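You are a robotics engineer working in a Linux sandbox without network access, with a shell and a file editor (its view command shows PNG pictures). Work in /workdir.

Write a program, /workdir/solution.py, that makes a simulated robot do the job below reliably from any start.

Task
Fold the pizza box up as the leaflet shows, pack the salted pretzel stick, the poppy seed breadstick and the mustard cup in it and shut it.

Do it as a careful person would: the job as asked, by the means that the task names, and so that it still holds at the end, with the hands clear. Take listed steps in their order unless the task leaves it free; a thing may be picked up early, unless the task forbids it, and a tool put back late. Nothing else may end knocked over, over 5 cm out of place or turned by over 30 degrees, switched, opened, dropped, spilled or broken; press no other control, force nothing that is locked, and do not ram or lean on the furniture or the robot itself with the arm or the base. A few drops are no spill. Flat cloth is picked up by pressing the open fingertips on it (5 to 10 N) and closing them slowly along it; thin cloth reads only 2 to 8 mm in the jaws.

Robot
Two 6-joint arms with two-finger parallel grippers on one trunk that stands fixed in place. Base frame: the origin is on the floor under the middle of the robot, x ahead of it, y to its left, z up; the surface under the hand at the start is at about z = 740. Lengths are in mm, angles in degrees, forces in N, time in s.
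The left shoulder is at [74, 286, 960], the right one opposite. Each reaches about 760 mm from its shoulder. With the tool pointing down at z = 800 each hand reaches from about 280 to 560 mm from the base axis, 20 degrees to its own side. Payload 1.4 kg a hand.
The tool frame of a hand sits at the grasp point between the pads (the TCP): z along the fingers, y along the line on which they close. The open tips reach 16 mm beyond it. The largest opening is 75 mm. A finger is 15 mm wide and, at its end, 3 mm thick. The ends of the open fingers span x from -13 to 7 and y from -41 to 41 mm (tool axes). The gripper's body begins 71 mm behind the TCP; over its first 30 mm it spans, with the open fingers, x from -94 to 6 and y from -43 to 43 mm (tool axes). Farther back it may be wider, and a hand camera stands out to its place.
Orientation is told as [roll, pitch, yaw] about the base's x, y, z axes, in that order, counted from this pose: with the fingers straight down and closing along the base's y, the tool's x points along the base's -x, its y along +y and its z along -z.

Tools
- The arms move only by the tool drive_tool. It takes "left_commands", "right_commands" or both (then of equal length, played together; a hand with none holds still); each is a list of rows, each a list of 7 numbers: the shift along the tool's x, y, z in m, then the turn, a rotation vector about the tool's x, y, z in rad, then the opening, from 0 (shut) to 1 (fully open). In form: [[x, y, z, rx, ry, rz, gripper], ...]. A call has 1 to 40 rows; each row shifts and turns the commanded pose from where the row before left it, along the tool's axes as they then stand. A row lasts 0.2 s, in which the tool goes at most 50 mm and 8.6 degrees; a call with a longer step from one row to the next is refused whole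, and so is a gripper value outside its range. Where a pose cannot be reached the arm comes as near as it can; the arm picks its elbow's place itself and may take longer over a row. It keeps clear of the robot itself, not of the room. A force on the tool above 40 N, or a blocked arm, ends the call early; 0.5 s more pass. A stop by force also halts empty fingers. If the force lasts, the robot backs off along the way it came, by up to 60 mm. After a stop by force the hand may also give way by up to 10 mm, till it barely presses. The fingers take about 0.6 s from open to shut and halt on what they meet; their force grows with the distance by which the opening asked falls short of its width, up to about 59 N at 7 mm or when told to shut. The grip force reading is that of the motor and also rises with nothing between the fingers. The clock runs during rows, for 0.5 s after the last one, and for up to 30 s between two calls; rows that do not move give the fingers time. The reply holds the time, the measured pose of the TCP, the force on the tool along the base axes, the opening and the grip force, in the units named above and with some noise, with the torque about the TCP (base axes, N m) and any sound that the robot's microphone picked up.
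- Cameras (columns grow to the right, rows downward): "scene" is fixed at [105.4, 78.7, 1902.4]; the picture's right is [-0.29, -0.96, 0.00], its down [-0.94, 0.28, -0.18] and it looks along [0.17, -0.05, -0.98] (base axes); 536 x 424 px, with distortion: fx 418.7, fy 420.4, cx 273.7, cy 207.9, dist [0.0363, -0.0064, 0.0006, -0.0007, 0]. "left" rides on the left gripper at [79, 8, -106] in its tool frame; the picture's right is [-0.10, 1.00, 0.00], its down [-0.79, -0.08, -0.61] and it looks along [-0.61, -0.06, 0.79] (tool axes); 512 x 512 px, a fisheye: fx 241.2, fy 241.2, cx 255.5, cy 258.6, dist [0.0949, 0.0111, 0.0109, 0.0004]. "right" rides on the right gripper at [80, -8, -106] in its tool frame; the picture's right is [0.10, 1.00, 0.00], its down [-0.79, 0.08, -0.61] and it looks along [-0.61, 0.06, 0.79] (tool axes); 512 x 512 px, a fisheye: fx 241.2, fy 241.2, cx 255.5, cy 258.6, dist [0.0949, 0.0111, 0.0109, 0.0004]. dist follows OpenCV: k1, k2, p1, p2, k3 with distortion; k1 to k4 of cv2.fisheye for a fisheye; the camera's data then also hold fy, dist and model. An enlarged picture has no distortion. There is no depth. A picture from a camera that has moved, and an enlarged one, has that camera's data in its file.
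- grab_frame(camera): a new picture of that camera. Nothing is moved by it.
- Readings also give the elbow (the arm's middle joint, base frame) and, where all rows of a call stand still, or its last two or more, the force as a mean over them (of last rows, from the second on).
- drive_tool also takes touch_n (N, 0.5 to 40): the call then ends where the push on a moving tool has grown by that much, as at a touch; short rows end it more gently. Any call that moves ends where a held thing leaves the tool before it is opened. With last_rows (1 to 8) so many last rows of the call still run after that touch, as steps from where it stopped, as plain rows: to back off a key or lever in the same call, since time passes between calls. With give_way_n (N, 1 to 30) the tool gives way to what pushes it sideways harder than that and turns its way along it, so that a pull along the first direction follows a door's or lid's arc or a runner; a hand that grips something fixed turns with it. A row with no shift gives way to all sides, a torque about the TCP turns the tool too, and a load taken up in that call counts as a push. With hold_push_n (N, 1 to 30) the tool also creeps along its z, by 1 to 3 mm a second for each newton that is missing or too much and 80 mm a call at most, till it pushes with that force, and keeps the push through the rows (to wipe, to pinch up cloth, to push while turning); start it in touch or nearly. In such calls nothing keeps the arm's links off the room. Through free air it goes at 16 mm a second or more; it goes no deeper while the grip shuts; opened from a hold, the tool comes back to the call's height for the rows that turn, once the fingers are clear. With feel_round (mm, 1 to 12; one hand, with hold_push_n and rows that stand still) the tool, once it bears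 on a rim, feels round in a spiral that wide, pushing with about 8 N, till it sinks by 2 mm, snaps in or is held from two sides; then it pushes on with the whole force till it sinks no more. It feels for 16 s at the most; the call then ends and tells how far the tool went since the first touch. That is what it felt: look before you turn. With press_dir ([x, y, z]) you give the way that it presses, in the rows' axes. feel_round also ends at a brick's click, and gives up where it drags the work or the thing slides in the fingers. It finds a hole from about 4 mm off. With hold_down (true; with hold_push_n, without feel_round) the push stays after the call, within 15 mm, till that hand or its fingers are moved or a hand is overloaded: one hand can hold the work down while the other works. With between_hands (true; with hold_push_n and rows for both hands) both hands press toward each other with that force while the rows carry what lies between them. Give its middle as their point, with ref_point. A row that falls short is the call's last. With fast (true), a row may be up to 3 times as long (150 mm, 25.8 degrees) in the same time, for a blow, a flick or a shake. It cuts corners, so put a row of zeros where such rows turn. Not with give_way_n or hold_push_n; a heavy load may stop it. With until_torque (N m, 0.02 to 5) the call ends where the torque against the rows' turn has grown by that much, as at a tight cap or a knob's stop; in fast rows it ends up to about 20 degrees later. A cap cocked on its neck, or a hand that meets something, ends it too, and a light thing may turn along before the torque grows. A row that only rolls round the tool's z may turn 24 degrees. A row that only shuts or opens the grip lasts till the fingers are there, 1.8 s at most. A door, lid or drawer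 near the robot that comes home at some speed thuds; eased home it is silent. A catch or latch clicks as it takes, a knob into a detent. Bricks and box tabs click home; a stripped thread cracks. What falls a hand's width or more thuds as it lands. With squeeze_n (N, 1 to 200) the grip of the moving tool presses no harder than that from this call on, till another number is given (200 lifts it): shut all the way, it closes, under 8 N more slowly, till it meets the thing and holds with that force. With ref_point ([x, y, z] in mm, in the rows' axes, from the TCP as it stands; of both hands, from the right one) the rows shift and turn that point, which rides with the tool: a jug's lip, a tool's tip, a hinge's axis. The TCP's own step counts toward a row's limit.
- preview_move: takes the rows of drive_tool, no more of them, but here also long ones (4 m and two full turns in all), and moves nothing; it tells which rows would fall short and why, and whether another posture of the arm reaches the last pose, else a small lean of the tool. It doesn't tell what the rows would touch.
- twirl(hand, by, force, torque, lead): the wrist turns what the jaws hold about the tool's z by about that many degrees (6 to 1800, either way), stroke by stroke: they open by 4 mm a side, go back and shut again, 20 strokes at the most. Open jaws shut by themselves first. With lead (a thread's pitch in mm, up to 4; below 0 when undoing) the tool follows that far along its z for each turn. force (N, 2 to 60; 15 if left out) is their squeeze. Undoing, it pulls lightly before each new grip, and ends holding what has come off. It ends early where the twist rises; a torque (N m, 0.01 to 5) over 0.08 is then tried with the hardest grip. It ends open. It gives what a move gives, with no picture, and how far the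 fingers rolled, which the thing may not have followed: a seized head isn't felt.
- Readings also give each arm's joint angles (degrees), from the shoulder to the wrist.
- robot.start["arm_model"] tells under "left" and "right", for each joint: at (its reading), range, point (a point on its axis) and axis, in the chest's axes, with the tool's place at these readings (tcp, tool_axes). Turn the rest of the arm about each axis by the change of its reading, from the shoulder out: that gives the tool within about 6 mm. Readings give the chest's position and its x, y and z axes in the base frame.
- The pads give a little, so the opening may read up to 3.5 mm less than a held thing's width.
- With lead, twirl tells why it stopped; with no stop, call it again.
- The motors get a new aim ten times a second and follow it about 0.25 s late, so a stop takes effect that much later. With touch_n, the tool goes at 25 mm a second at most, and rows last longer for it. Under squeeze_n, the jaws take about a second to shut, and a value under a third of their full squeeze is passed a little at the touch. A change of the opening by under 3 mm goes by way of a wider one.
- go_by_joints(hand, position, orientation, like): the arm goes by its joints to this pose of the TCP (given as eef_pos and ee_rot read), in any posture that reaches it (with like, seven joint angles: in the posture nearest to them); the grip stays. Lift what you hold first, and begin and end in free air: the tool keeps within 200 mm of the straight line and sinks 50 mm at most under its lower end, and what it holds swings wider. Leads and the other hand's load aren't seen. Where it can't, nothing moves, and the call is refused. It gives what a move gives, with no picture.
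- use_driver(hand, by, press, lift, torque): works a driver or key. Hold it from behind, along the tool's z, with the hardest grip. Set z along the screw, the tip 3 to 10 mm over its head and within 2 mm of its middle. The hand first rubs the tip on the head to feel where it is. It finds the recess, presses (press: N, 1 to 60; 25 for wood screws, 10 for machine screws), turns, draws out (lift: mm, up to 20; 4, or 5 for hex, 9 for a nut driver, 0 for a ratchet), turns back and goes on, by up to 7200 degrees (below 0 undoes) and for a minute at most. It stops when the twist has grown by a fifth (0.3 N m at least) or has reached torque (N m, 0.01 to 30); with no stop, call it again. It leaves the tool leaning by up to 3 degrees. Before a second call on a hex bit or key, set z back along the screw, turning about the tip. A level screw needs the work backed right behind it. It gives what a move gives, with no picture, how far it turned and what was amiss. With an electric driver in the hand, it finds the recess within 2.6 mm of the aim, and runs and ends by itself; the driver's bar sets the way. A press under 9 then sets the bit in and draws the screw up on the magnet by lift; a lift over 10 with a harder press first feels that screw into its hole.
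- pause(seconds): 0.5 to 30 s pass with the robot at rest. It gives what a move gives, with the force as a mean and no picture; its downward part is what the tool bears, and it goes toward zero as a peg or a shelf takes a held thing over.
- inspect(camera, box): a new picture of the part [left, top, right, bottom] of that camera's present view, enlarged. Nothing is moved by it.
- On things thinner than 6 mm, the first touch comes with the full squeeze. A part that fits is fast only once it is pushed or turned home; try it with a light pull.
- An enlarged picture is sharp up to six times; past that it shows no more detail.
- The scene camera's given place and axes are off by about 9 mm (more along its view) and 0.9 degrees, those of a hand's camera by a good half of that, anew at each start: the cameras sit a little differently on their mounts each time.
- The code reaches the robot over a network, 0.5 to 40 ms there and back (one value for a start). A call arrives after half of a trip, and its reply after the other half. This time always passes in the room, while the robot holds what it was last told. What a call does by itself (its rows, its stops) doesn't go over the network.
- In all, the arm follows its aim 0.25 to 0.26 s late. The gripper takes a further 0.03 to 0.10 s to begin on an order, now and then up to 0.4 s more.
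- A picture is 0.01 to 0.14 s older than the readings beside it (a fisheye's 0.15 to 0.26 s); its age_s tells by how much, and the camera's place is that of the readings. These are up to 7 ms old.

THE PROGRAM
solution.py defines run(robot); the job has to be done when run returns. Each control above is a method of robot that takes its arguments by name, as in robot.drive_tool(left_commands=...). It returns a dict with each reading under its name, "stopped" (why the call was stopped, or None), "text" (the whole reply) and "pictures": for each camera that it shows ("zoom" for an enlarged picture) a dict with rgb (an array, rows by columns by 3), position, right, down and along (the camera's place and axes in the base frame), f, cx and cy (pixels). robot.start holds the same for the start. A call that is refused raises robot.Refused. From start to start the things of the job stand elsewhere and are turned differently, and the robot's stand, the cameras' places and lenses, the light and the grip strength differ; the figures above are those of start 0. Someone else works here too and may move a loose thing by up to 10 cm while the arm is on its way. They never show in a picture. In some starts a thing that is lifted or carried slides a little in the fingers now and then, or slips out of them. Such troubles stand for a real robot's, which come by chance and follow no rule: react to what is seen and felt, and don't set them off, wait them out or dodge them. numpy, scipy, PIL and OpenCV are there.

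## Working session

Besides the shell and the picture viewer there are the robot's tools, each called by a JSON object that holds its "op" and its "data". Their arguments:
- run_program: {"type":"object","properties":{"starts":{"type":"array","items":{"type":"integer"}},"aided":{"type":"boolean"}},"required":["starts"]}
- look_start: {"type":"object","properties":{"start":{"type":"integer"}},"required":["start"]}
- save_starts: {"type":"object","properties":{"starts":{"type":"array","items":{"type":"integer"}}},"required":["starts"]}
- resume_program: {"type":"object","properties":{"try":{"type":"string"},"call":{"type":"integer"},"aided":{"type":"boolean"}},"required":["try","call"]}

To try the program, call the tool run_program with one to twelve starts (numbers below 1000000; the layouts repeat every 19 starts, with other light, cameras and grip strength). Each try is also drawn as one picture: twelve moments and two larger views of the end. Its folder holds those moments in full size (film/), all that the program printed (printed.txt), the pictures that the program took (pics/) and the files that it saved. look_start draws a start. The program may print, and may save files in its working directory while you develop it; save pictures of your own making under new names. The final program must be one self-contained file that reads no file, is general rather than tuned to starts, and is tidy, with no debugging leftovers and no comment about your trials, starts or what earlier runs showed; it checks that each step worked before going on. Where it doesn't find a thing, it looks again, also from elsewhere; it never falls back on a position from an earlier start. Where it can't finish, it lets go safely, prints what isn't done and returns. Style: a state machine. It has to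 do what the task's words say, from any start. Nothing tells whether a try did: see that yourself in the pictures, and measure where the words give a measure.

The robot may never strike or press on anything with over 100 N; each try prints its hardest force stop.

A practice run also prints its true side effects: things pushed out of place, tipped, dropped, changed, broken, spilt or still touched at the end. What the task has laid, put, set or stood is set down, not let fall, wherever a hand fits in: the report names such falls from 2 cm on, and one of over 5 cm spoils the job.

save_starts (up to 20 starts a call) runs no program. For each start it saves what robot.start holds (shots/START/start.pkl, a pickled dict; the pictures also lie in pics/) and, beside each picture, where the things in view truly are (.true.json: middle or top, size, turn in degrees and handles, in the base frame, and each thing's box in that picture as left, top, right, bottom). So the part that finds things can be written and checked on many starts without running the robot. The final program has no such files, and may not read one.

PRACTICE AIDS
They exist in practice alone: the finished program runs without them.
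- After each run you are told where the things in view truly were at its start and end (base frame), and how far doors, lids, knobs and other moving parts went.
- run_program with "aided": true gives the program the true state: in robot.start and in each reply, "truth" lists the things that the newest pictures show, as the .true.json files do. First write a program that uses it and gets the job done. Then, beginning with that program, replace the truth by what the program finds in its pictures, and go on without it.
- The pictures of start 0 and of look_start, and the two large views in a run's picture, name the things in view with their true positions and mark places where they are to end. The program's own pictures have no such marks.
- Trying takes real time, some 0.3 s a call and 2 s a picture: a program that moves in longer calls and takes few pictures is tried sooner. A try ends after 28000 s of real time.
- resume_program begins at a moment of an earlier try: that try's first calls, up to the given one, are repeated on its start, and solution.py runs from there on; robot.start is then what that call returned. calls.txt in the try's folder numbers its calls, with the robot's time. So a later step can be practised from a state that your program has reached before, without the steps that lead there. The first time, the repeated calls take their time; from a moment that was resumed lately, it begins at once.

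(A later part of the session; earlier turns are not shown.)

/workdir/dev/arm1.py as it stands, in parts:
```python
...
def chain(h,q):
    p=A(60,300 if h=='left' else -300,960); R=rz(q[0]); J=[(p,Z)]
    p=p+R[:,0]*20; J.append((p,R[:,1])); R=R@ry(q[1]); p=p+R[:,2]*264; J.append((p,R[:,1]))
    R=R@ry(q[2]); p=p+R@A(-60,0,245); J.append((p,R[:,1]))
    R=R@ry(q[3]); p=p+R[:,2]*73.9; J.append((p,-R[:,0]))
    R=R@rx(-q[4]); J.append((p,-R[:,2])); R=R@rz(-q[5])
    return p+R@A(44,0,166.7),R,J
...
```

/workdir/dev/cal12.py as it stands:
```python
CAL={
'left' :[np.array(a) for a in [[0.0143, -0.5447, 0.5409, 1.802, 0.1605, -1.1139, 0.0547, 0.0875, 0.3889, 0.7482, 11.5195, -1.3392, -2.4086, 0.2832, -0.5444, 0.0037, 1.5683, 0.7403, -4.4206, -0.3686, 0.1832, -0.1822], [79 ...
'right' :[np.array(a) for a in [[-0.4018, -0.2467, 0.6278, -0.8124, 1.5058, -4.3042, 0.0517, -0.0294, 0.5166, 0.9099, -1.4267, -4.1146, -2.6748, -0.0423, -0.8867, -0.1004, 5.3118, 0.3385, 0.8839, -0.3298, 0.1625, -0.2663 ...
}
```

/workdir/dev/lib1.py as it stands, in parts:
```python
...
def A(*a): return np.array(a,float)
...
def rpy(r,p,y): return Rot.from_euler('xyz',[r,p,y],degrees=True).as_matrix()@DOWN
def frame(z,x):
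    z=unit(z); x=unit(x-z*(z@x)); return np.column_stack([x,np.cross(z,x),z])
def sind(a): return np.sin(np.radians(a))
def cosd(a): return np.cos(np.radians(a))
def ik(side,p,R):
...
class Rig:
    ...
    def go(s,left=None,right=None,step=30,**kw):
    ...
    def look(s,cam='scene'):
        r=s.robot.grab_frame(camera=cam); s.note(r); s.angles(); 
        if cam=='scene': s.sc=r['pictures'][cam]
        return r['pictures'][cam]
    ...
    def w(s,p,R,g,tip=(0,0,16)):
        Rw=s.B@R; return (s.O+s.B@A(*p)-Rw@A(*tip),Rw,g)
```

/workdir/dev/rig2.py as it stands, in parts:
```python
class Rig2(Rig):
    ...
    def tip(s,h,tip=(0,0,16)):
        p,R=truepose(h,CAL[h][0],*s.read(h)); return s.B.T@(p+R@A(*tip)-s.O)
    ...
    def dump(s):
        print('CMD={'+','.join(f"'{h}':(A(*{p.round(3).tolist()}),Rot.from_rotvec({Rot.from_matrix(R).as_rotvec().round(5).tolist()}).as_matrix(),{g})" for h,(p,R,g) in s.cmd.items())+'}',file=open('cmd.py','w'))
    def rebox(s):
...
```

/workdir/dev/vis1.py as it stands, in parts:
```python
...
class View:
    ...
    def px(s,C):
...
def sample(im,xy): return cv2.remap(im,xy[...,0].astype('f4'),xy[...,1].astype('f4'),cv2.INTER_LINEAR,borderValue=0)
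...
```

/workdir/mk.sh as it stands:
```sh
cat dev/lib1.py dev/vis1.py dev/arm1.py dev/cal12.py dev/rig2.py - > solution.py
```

View /workdir/dev/rect.png

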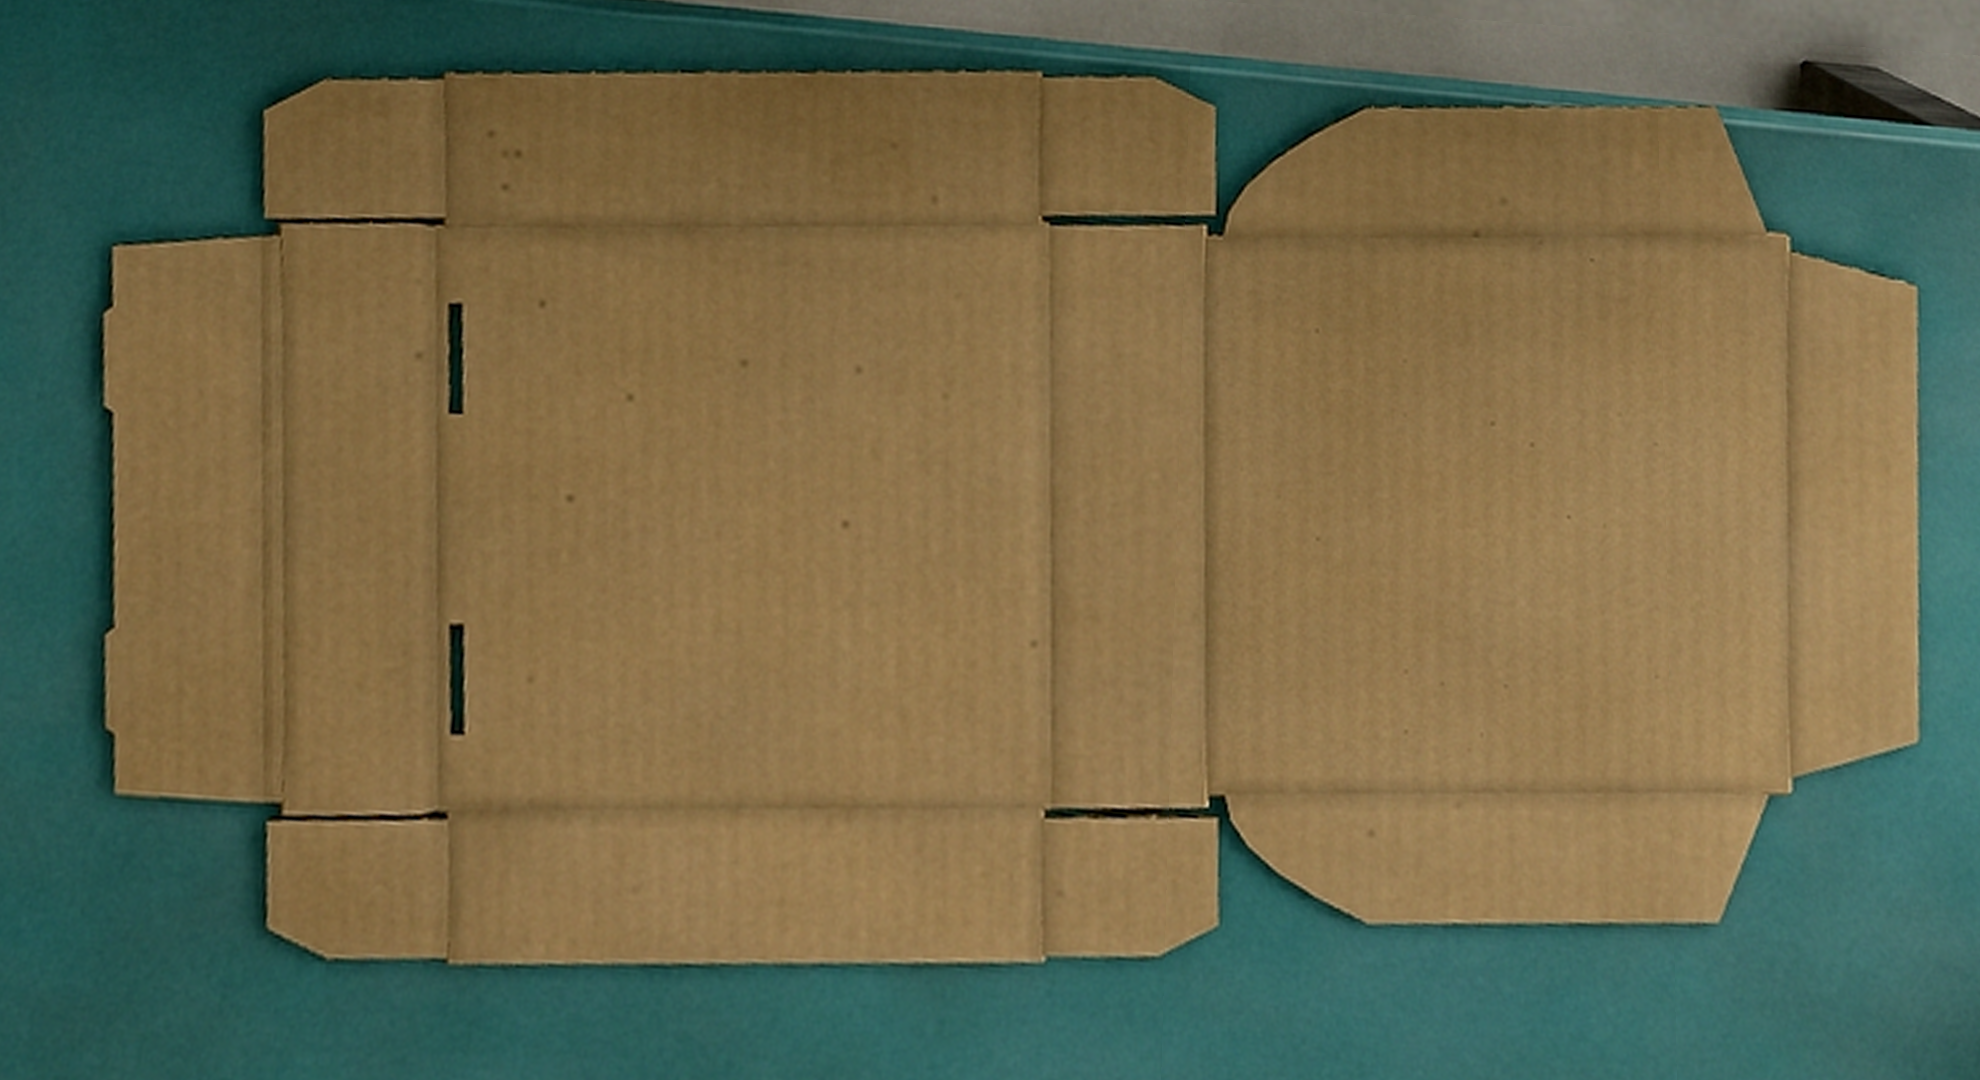

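```bash
cd /workdir && cat dev/lib1.py dev/vis1.py > /tmp/v.py && cat >> /tmp/v.py <<'E'
ims=[]
for i in range(19):
    st=pickle.load(open(f'shots/{i}/start.pkl','rb')); v=View(st['pictures']['scene'])
    xs=np.arange(900,0,-3.5); ys=np.arange(700,-700,-3.5)
    P=np.stack([*np.meshgrid(xs,ys,indexing='ij'),np.full((len(xs),len(ys)),742.)],-1)
    im=sample(v.rgb,v.px((P-v.t)@v.R)).copy()
    for x in (200,400,600): cv2.line(im,(0,int((900-x)/3.5)),(400,int((900-x)/3.5)),(255,255,0),1)
    cv2.line(im,(200,0),(200,300),(255,255,0),1)
    cv2.putText(im,str(i),(5,25),0,0.9,(255,0,0),2); ims.append(im)
ims.append(ims[0]*0)
cv2.imwrite('m.png',np.vstack([np.hstack(ims[r*4:r*4+4]) for r in range(5)])[...,::-1])
E
python3 /tmp/v.py
```

```text
(no output)
```

View /workdir/m.png

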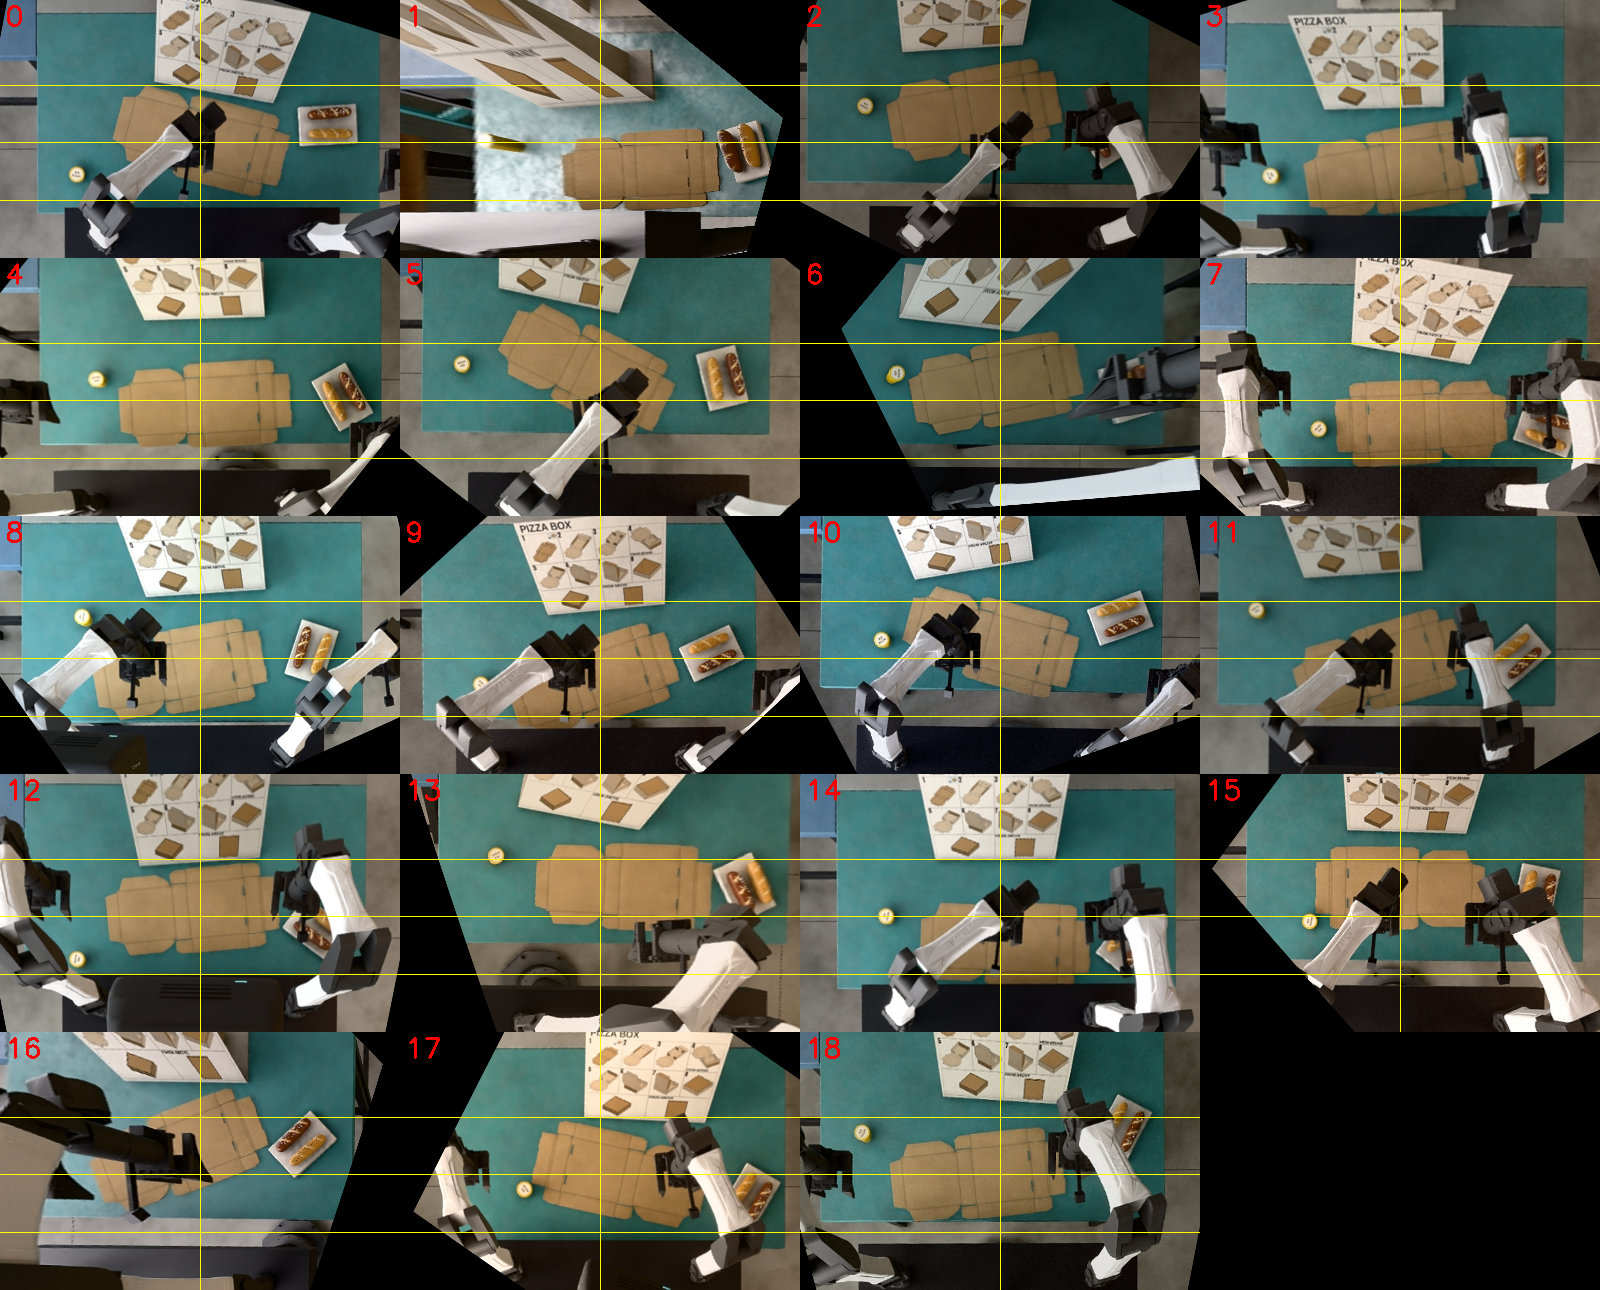

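```bash
cd /workdir && cat > e.py <<'E'
def run(robot):
    G=Rig2(robot); G.rebox(); w=G.w
    h='right'
    def P(z,tilt,wd,u=-76,g=None):
        return w((u,0,z),frame(A(-sind(tilt),0,-cosd(tilt)),-Y),wd/75 if g is None else g,(0,-wd/2,15.5))
    def Q(th,r,wd,off=0,lean=0):
        d=A(-cosd(th),0,sind(th)); n=A(sind(th),0,cosd(th))
        return w(A(-96.5,0,1.5)+d*r+n*off,frame(-d*cosd(lean)+Y*sind(lean),-Y),wd/75,(0,0,15.5))
    def F(th,t,wd,dep):
        e=A(-96.5-51.5*cosd(th),0,1.5+51.5*sind(th))
        return w(e,frame(A(-sind(t),0,-cosd(t)),-Y),wd/75,(0,wd/2,15.5-dep))
    def show(t):
        wd=G.r[h+'_grip_width']; print(t,'in',G.tip(h,(0,-wd/2,15.5))[::2],'out',G.tip(h,(0,wd/2,15.5))[::2],'F',G.r[h+'_ft_force'][::2],wd,G.r[h+'_grasp_force'],end=''); G.look(h)
    depth=-35
    G.go(right=[P(30,-5,75)]*2)
    print(robot.preview_move(right_commands=[[0,0,0,0,0,0,1]]),file=open('prev.txt','w'))
    for top in (21,38):
        G.go(right=[P(0,-5,75),P(-30,-4,75)],step=8)
        G.go(right=[P(depth,-4,72),P(depth,-4,70),P(depth,-4,70,g=0),P(depth,-3,70,g=0)],squeeze_n=20,step=5)
        W=[]
        for th in np.linspace(0,top,top//5):
            x,z=18+51.5*cosd(th),51.5*sind(th); t=np.degrees(np.arctan2(z,x)); W.append(P(depth,t,np.hypot(x,z),g=0))
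        G.go(right=W); show(th)
        G.go(right=[P(-5,t,75),P(0,t,75),P(10,t,75),P(10,10,75)]); G.look(h); G.rebox()
    th=G.truth['left side']['now']
    G.go(right=[w((-150,0,8),frame(-Z,-Y),1,(0,37.5,15.5))],step=8);show('down')
    dep=51.5*sind(th)-3
    W=[]
    for a in np.linspace(th,90,12):
        t=-15*(90-a)/(90-th); W.append(F(a,t,min(60,dep*np.tan(np.radians(90-a+t))+3),dep))
    G.go(right=W[:1]*2,step=8,squeeze_n=200); show('f0')
    G.go(right=W[1:5],step=8); show('f1')
    G.go(right=W[5:],step=8); show('f2')
    G.go(right=[Q(80,26,50)]*3); show('open'); G.rebox()
    for th in (90,105,115,120):
        prev=G.truth['left side']['now']
        if prev<40: break
        G.go(right=[Q(max(70,prev),24,50),Q(max(70,prev),24,0)]+[Q(max(70,prev),24,0)]*3)
        G.go(right=[Q(a,22,0) for a in np.linspace(max(70,prev),th,6)]); show(th)
        if th==90: robot.pause(seconds=10)
        G.go(right=[Q(a,22,0) for a in np.linspace(th,th-15,3)]+[Q(th-20,22,45)]*3); show('open'); G.rebox()
    robot.pause(seconds=20); G.look(h); G.dump()
E
sh mk.sh < e.py
```

```text
(no output)
```

{"op": "run_program", "data": {"starts": [12], "aided": true}}

```text
start 12: the program ran to its end; ended at 57 s after 26 calls; force stops 0; side effects: none; picture: runs/016_start12/film.png
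truly, at the start (base frame, mm): pizza box middle [417.0, -61.0, 741.0], turned 6.0 degrees; salted pretzel stick middle [316.0, -386.0, 766.0], turned 55.0 degrees; pizza box inside top [417.0, -59.0, 743.0], turned 6.0 degrees; poppy seed breadstick middle [372.0, -429.0, 766.0], turned 50.0 degrees; mustard cup middle [230.0, 421.0, 755.0], turned 170.0 degrees; pizza box left front ear middle [309.0, -200.0, 741.0], turned to -0.0 degrees (shut 90.0, open 0.0); pizza box inner wall middle [436.0, -245.0, 741.0], turned to 0.0 degrees (shut 90.0, open 0.0); pizza box wall top middle [433.0, -217.0, 741.0], turned to -0.0 degrees (shut 90.0, open 0.0); pizza box front wall middle [430.0, -188.0, 741.0], turned to -0.0 degrees (shut 90.0, open 0.0); white serving board middle [344.0, -408.0, 746.0], turned -37.0 degrees; pizza box lid flap middle [381.0, 304.0, 741.0], turned to 0.0 degrees (shut 90.0, open 0.0); pizza box left side middle [296.0, -73.0, 741.0], turned to 0.0 degrees (shut 90.0, open 0.0); pizza box left lid wing middle [281.0, 179.0, 741.0], turned to 0.0 degrees (shut 90.0, open 0.0); pizza box right front ear middle [551.0, -176.0, 741.0], turned to -0.0 degrees (shut 90.0, open 0.0); pizza box lid middle [393.0, 187.0, 741.0], turned to 0.0 degrees (shut 90.0, open 0.0); pizza box left back ear middle [283.0, 53.0, 741.0], turned to 0.0 degrees (shut 90.0, open 0.0)
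truly, at the end (base frame, mm): pizza box middle [416.0, -61.0, 741.0], turned 6.0 degrees; salted pretzel stick middle [316.0, -386.0, 766.0], turned 55.0 degrees; pizza box inside top [416.0, -60.0, 743.0], turned 6.0 degrees; poppy seed breadstick middle [372.0, -429.0, 766.0], turned 50.0 degrees; mustard cup middle [230.0, 421.0, 755.0], turned 170.0 degrees; pizza box left side middle [294.0, -73.0, 742.0], turned to 0.2 degrees (shut 90.0, open 0.0); pizza box left front ear middle [307.0, -200.0, 742.0], turned to 0.0 degrees (shut 90.0, open 0.0); pizza box left back ear middle [282.0, 53.0, 742.0], turned to 0.1 degrees (shut 90.0, open 0.0); pizza box front wall middle [428.0, -188.0, 742.0], turned to 0.1 degrees (shut 90.0, open 0.0); pizza box back wall middle [403.0, 65.0, 741.0], turned to 0.0 degrees (shut 90.0, open 0.0); pizza box wall top middle [431.0, -217.0, 742.0], turned to -0.0 degrees (shut 90.0, open 0.0); pizza box inner wall middle [434.0, -245.0, 742.0], turned to -0.0 degrees (shut 90.0, open 0.0); pizza box right side middle [537.0, -50.0, 742.0], turned to 0.0 degrees (shut 90.0, open 0.0); pizza box left lid wing middle [280.0, 179.0, 742.0], turned to 0.0 degrees (shut 90.0, open 0.0); pizza box right front ear middle [550.0, -176.0, 742.0], turned to -0.0 degrees (shut 90.0, open 0.0); pizza box right back ear middle [525.0, 77.0, 742.0], turned to 0.0 degrees (shut 90.0, open 0.0)
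truly, parts that move: pizza box left front ear turns from 90 (shut) to 0 (open) degrees: -0 at the start, -0 to -0 on the way, 0 at the end; pizza box inner wall turns from 90 (shut) to 0 (open) degrees: 0 at the start, 0 to 0 on the way, -0 at the end; pizza box wall top turns from 90 (shut) to 0 (open) degrees: -0 at the start, -0 to -0 on the way, -0 at the end; pizza box front wall turns from 90 (shut) to 0 (open) degrees: -0 at the start, -0 to 0.1 on the way, 0.1 at the end; pizza box lid flap turns from 90 (shut) to 0 (open) degrees: 0 at the start, 0 to 0 on the way, -0 at the end; pizza box left side turns from 90 (shut) to 0 (open) degrees: 0 at the start, 0 to 0.3 on the way, 0.2 at the end; pizza box left lid wing turns from 90 (shut) to 0 (open) degrees: 0 at the start, 0 to 0 on the way, 0 at the end; pizza box right front ear turns from 90 (shut) to 0 (open) degrees: -0 at the start, -0 to -0 on the way, -0 at the end
21.0 in [-95.1   1.7] out [-125.4   10.2] F [-1.9, 13.4] 31.5 0.1 T 417 -61 741 6 0
 T 417 -61 742 6 0
38.0 in [-99.3   2.5] out [-122.9   16. ] F [-5.7, 11.2] 27.2 0.0 T 414 -61 742 5 0
 T 416 -62 741 6 0
down in [-75.7   6.9] out [-150.2    7.3] F [3.8, -1.0] 74.5 0.1 T 416 -62 741 6 0
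f0 in [-153.1    3.1] out [-153.1    3.1] F [2.7, -3.1] 0.0 38.5 T 416 -61 741 6 0
f1 in [-141.9   30. ] out [-141.9   30. ] F [0.3, -1.4] 0.0 38.6 T 416 -61 741 6 0
f2 in [-94.6  57. ] out [-96.7  57. ] F [-4.9, 0.2] 2.1 0.1 T 416 -61 741 6 0
open in [-77.7  30.8] out [-126.6   22.6] F [1.5, -1.2] 49.6 0.1 T 416 -61 741 6 0
 T 416 -61 741 6 0
```

```bash
cd /workdir && cat runs/016_start12/prev.txt | cut -c1-600; cat > e.py <<'E'
def run(robot):
    G=Rig2(robot); G.rebox(); w=G.w; rng=np.random.default_rng(0); D=[]
    def rec(h,tag): D.append((h,tag,G.cmd[h],{k:v for k,v in G.r.items() if k not in('pictures','truth')}))
    for h,c,yaw in (('right',A(-30,-60,0),0),('left',A(0,250,0),0)):
        home=G.cmd[h]
        for i in range(30):
            s=1 if i%3==0 else .15
            if i%3==0: p=c+A(0,0,90)+rng.uniform(-40,40,3); r=rng.uniform(-15,15,3)
            else: p=p+rng.uniform(-40,40,3)*s; r=r+rng.uniform(-15,15,3)*s
            G.go(**{h:[w(p,rpy(*r),1)]}); rec(h,'free')
            if i%10==0: G.r=robot.pause(seconds=2); rec(h,'pause')
        for r in ((0,0,0),(0,-25,0),(20,0,0),(-20,-10,40)):
            G.go(**{h:[w(c+A(0,0,40),rpy(*r),0)]*3})
            for d in ((0,0,0),(0,0,-10),(0,0,-20),(0,0,-30),(8,0,-30),(-8,0,-30),(0,8,-30),(0,-8,-30),(0,0,-15),(0,0,30)):
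                G.go(**{h:[w(c+A(*d),rpy(*r),0)]},step=10); rec(h,'press')
        G.go(**{h:[(home[0],home[1],1)]})
    pickle.dump(D,open('D.pkl','wb'))
    print(G.r.get('truth') is not None)
E
sh mk.sh < e.py
```

```text
{'stopped': None, 'text': 'every row is in reach', 'every row is in reach': '', 'truth': [{'name': 'pizza box', 'centre': [417.0, -61.0, 741.0], 'size': [193.0, 203.0, 3.0], 'yaw': 6.0, 'tilt': 0, 'foot_top_z': [740.0, 743.0]}, {'name': 'salted pretzel stick', 'centre': [316.0, -386.0, 766.0], 'size': [150.0, 37.0, 29.0], 'yaw': 55.0, 'tilt': 0, 'foot_top_z': [752.0, 781.0]}, {'name': 'pizza box inside', 'top': [417.0, -59.0, 743.0], 'size': [166.0, 166.0], 'yaw': 6.0}, {'name': 'poppy seed breadstick', 'centre': [372.0, -429.0, 766.0], 'size': [150.0, 37.0, 28.0], 'yaw': 50.0, 'tilt': 0, 'foo
```

{"op": "run_program", "data": {"starts": [12], "aided": true}}

```text
start 12: the program ran to its end; ended at 177 s after 156 calls; force stops 1, the hardest at 40 N; side effects: none; picture: runs/017_start12/film.png
truly, at the start (base frame, mm): pizza box middle [417.0, -61.0, 741.0], turned 6.0 degrees; salted pretzel stick middle [316.0, -386.0, 766.0], turned 55.0 degrees; pizza box inside top [417.0, -59.0, 743.0], turned 6.0 degrees; poppy seed breadstick middle [372.0, -429.0, 766.0], turned 50.0 degrees; mustard cup middle [230.0, 421.0, 755.0], turned 170.0 degrees; pizza box left front ear middle [309.0, -200.0, 741.0], turned to -0.0 degrees (shut 90.0, open 0.0); pizza box inner wall middle [436.0, -245.0, 741.0], turned to 0.0 degrees (shut 90.0, open 0.0); pizza box wall top middle [433.0, -217.0, 741.0], turned to -0.0 degrees (shut 90.0, open 0.0); pizza box front wall middle [430.0, -188.0, 741.0], turned to -0.0 degrees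 (shut 90.0, open 0.0); white serving board middle [344.0, -408.0, 746.0], turned -37.0 degrees; pizza box lid flap middle [381.0, 304.0, 741.0], turned to 0.0 degrees (shut 90.0, open 0.0); pizza box left side middle [296.0, -73.0, 741.0], turned to 0.0 degrees (shut 90.0, open 0.0); pizza box left lid wing middle [281.0, 179.0, 741.0], turned to 0.0 degrees (shut 90.0, open 0.0); pizza box right front ear middle [551.0, -176.0, 741.0], turned to -0.0 degrees (shut 90.0, open 0.0); pizza box lid middle [393.0, 187.0, 741.0], turned to 0.0 degrees (shut 90.0, open 0.0); pizza box left back ear middle [283.0, 53.0, 741.0], turned to 0.0 degrees (shut 90.0, open 0.0)
truly, at the end (base frame, mm): pizza box middle [435.0, -70.0, 741.0], turned 5.0 degrees; salted pretzel stick middle [316.0, -386.0, 766.0], turned 55.0 degrees; pizza box inside top [435.0, -68.0, 743.0], turned 5.0 degrees; poppy seed breadstick middle [372.0, -429.0, 766.0], turned 50.0 degrees; mustard cup middle [230.0, 421.0, 755.0], turned 170.0 degrees; pizza box left front ear middle [326.0, -208.0, 742.0], turned to 0.0 degrees (shut 90.0, open 0.0); pizza box wall top middle [450.0, -226.0, 742.0], turned to -0.0 degrees (shut 90.0, open 0.0); pizza box inner wall middle [453.0, -254.0, 742.0], turned to -0.0 degrees (shut 90.0, open 0.0); pizza box front wall middle [447.0, -197.0, 742.0], turned to 0.0 degrees (shut 90.0, open 0.0); white serving board middle [344.0, -408.0, 746.0], turned -37.0 degrees; pizza box left side middle [314.0, -82.0, 742.0], turned to 0.0 degrees (shut 90.0, open 0.0); pizza box lid flap middle [401.0, 295.0, 742.0], turned to 0.1 degrees (shut 90.0, open 0.0); pizza box left lid wing middle [300.0, 171.0, 742.0], turned to 0.3 degrees (shut 90.0, open 0.0); pizza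 box right front ear middle [569.0, -186.0, 742.0], turned to 0.0 degrees (shut 90.0, open 0.0); pizza box lid middle [412.0, 178.0, 741.0], turned to 0.0 degrees (shut 90.0, open 0.0); pizza box left back ear middle [302.0, 45.0, 742.0], turned to 0.0 degrees (shut 90.0, open 0.0)
truly, parts that move: pizza box left front ear turns from 90 (shut) to 0 (open) degrees: -0 at the start, -0 to -0 on the way, 0 at the end; pizza box inner wall turns from 90 (shut) to 0 (open) degrees: 0 at the start, 0 to 0 on the way, -0 at the end; pizza box wall top turns from 90 (shut) to 0 (open) degrees: -0 at the start, -0 to -0 on the way, -0 at the end; pizza box front wall turns from 90 (shut) to 0 (open) degrees: -0 at the start, -0 to -0 on the way, 0 at the end; pizza box lid flap turns from 90 (shut) to 0 (open) degrees: 0 at the start, 0 to 0.1 on the way, 0.1 at the end; pizza box left side turns from 90 (shut) to 0 (open) degrees: 0 at the start, 0 to 0 on the way, 0 at the end; pizza box left lid wing turns from 90 (shut) to 0 (open) degrees: 0 at the start, 0 to 0.3 on the way, 0.3 at the end; pizza box right front ear turns from 90 (shut) to 0 (open) degrees: -0 at the start, -0 to -0 on the way, 0 at the end
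UNREACH right [427.8 -84.2 807.8] [25.8 73.6 31.9 88.6 11.3 -1.5] 509.7468616059792
UNREACH right [426.1 -73.9 809.4] [26.6 74.5 29.7 89.3 12.9 -1.5] 511.2010182230932
!! 167.6 stopped in row 2 (left hand): the force on the tool passed its limit at 40 N (the readings are from after the stop); the commanded pose is now the measured one he force on the tool passed its limit at 40 N (the readings are from after the stop); the commanded pose is now the measured one']
True
```

```bash
cd /workdir && cat dev/lib1.py dev/arm1.py dev/cal12.py > /tmp/a.py && cat >> /tmp/a.py <<'E'
np.set_printoptions(precision=2,suppress=True,linewidth=200)
D=pickle.load(open('runs/017_start12/D.pkl','rb'))
def jac(h,q):
    p,R,J=chain(h,q); return np.array([np.r_[np.cross(a,p-o)/1000,a] for o,a in J]).T
import matplotlib
E
sed -i '$d' /tmp/a.py; cat >> /tmp/a.py <<'E'
img=np.full((600,1500,3),255,np.uint8)
for hi,h in enumerate(('right','left')):
    E=[];T=[];K=[];DQ=[];prev=None
    for hh,tag,c,r in D:
        if hh!=h or r['time']>167: continue
        qc=ik(h,c[0],c[1])[0]; q=ik(h,A(*r[h+'_eef_pos']),rpy(*r[h+'_ee_rot']))[0]
        tau=jac(h,q).T@np.r_[r[h+'_ft_force'],r[h+'_wrist_torque']]
        E.append(q-qc);T.append(tau);K.append(tag);DQ.append(qc-(prev if prev is not None else qc));prev=qc
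    E,T,DQ=map(np.array,(E,T,DQ));K=np.array(K)
    for j in range(6):
        a=np.polyfit(E[:,j],T[:,j],1); f=K=='free'; b=np.polyfit(np.sign(DQ[f,j]),E[f,j],1)
        print(h,j,'K Nm/deg',a,'res',np.std(T[:,j]-np.polyval(a,E[:,j])).round(3),'lag,bias',b,np.std(E[f,j]-np.polyval(b,np.sign(DQ[f,j]))).round(2))
        for d,e in zip(DQ[f,j],E[f,j]): cv2.circle(img,(int(125+250*j+np.clip(d,-6,6)*18),int(150+300*hi-e*100)),3,(0,0,255),-1)
        cv2.line(img,(125+250*j,0),(125+250*j,600),(0,0,0));cv2.line(img,(0,150+300*hi),(1500,150+300*hi),(0,0,0))
    for i in np.where(K=='pause')[0]: print('pause',E[i-1],E[i])
    if h=='right':
        for i in np.where(K=='press')[0][:10]: print(E[i],T[i],D[i][3][h+'_ft_force'])
cv2.imwrite('m.png',img)
E
python3 /tmp/a.py
```

```text
right 0 K Nm/deg [ 1.14 -0.06] res 0.317 lag,bias [-0.15  0.02] 0.16
right 1 K Nm/deg [1.25 0.24] res 1.091 lag,bias [-0.49 -0.13] 0.36
right 2 K Nm/deg [1.36 0.18] res 1.222 lag,bias [-0.39  0.14] 0.62
right 3 K Nm/deg [0.16 0.19] res 1.167 lag,bias [-0.24  0.03] 0.4
right 4 K Nm/deg [ 0.18 -0.02] res 0.177 lag,bias [-0.21 -0.09] 0.22
right 5 K Nm/deg [0.17 0.01] res 0.094 lag,bias [-0.22 -0.03] 0.17
pause [-0.06 -0.83  1.   -0.85  0.47 -0.37] [-0.   -0.79  0.94 -0.83  0.46 -0.33]
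pause [ 0.1   0.17 -0.25  0.52 -0.22 -0.36] [ 0.09  0.16 -0.21  0.49 -0.22 -0.36]
pause [ 0.    0.57 -0.09  0.05  0.24  0.41] [-0.05  0.65 -0.19  0.13  0.29  0.48]
[ 0.21 -0.6   0.13  0.12 -0.58  0.18] [ 0.34 -0.3  -0.33 -0.09  0.13 -0.01] [0.3, 1.1, 0.6]
[ 0.12 -1.61 -0.16  1.42 -0.58  0.18] [ 0.06 -1.19  0.38  0.99 -0.02  0.01] [-3.0, -1.3, 5.1]
[ 0.18 -2.88 -0.37  2.91 -0.58  0.11] [ 0.35 -3.24 -1.27  0.61  0.22 -0.03] [-1.1, 0.5, 9.5]
[ 0.11 -4.25 -0.32  4.21 -0.48  0.19] [ 0.16 -4.12 -0.6   1.68  0.15  0.08] [-4.2, -1.8, 14.0]
[ 0.21 -3.88 -0.48  5.75 -0.09  0.1 ] [ 0.28 -3.93 -0.31  1.84  0.19 -0.01] [-5.1, -1.7, 13.6]
[-0.25 -3.44 -2.1   4.62 -0.02  0.75] [-0.66 -5.76 -3.42  0.01 -0.07  0.1 ] [3.2, -0.4, 14.7]
[-0.72 -3.82 -0.86  5.31 -0.31  1.12] [-0.87 -4.26 -0.5   1.83 -0.24  0.28] [-3.4, -4.7, 14.5]
[ 0.4  -3.58 -1.55  4.9   0.82 -0.19] [ 0.42 -3.69 -1.87  0.31  0.32 -0.14] [0.0, 1.5, 10.0]
[-0.38 -2.13 -0.33  2.21  0.9   0.58] [-0.1  -2.55 -1.11  0.36  0.09  0.13] [0.0, -0.6, 7.2]
[-0.27  0.46  0.13 -0.06  0.62  0.27] [-0.09  0.21 -0.4  -0.54 -0.01  0.01] [1.6, 0.5, -1.6]
left 0 K Nm/deg [ 0.86 -0.09] res 0.355 lag,bias [-0.15 -0.01] 0.21
left 1 K Nm/deg [1.24 0.16] res 0.887 lag,bias [-0.43 -0.05] 0.27
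left 2 K Nm/deg [1.48 0.47] res 1.145 lag,bias [-0.41  0.08] 0.42
left 3 K Nm/deg [0.16 0.26] res 0.982 lag,bias [-0.26 -0.03] 0.31
left 4 K Nm/deg [0.19 0.01] res 0.18 lag,bias [-0.3 -0. ] 0.17
left 5 K Nm/deg [ 0.2  -0.02] res 0.088 lag,bias [-0.15  0.07] 0.15
pause [ 0.04 -0.39  0.11 -0.3  -0.12  0.08] [ 0.03 -0.23 -0.24 -0.   -0.15  0.09]
pause [-0.46  0.28 -0.42  0.11  0.28  0.5 ] [-0.46  0.29 -0.41  0.09  0.28  0.5 ]
pause [ 0.13 -0.46  0.46 -0.22 -0.14 -0.16] [ 0.13 -0.46  0.29 -0.18 -0.19 -0.15]
```

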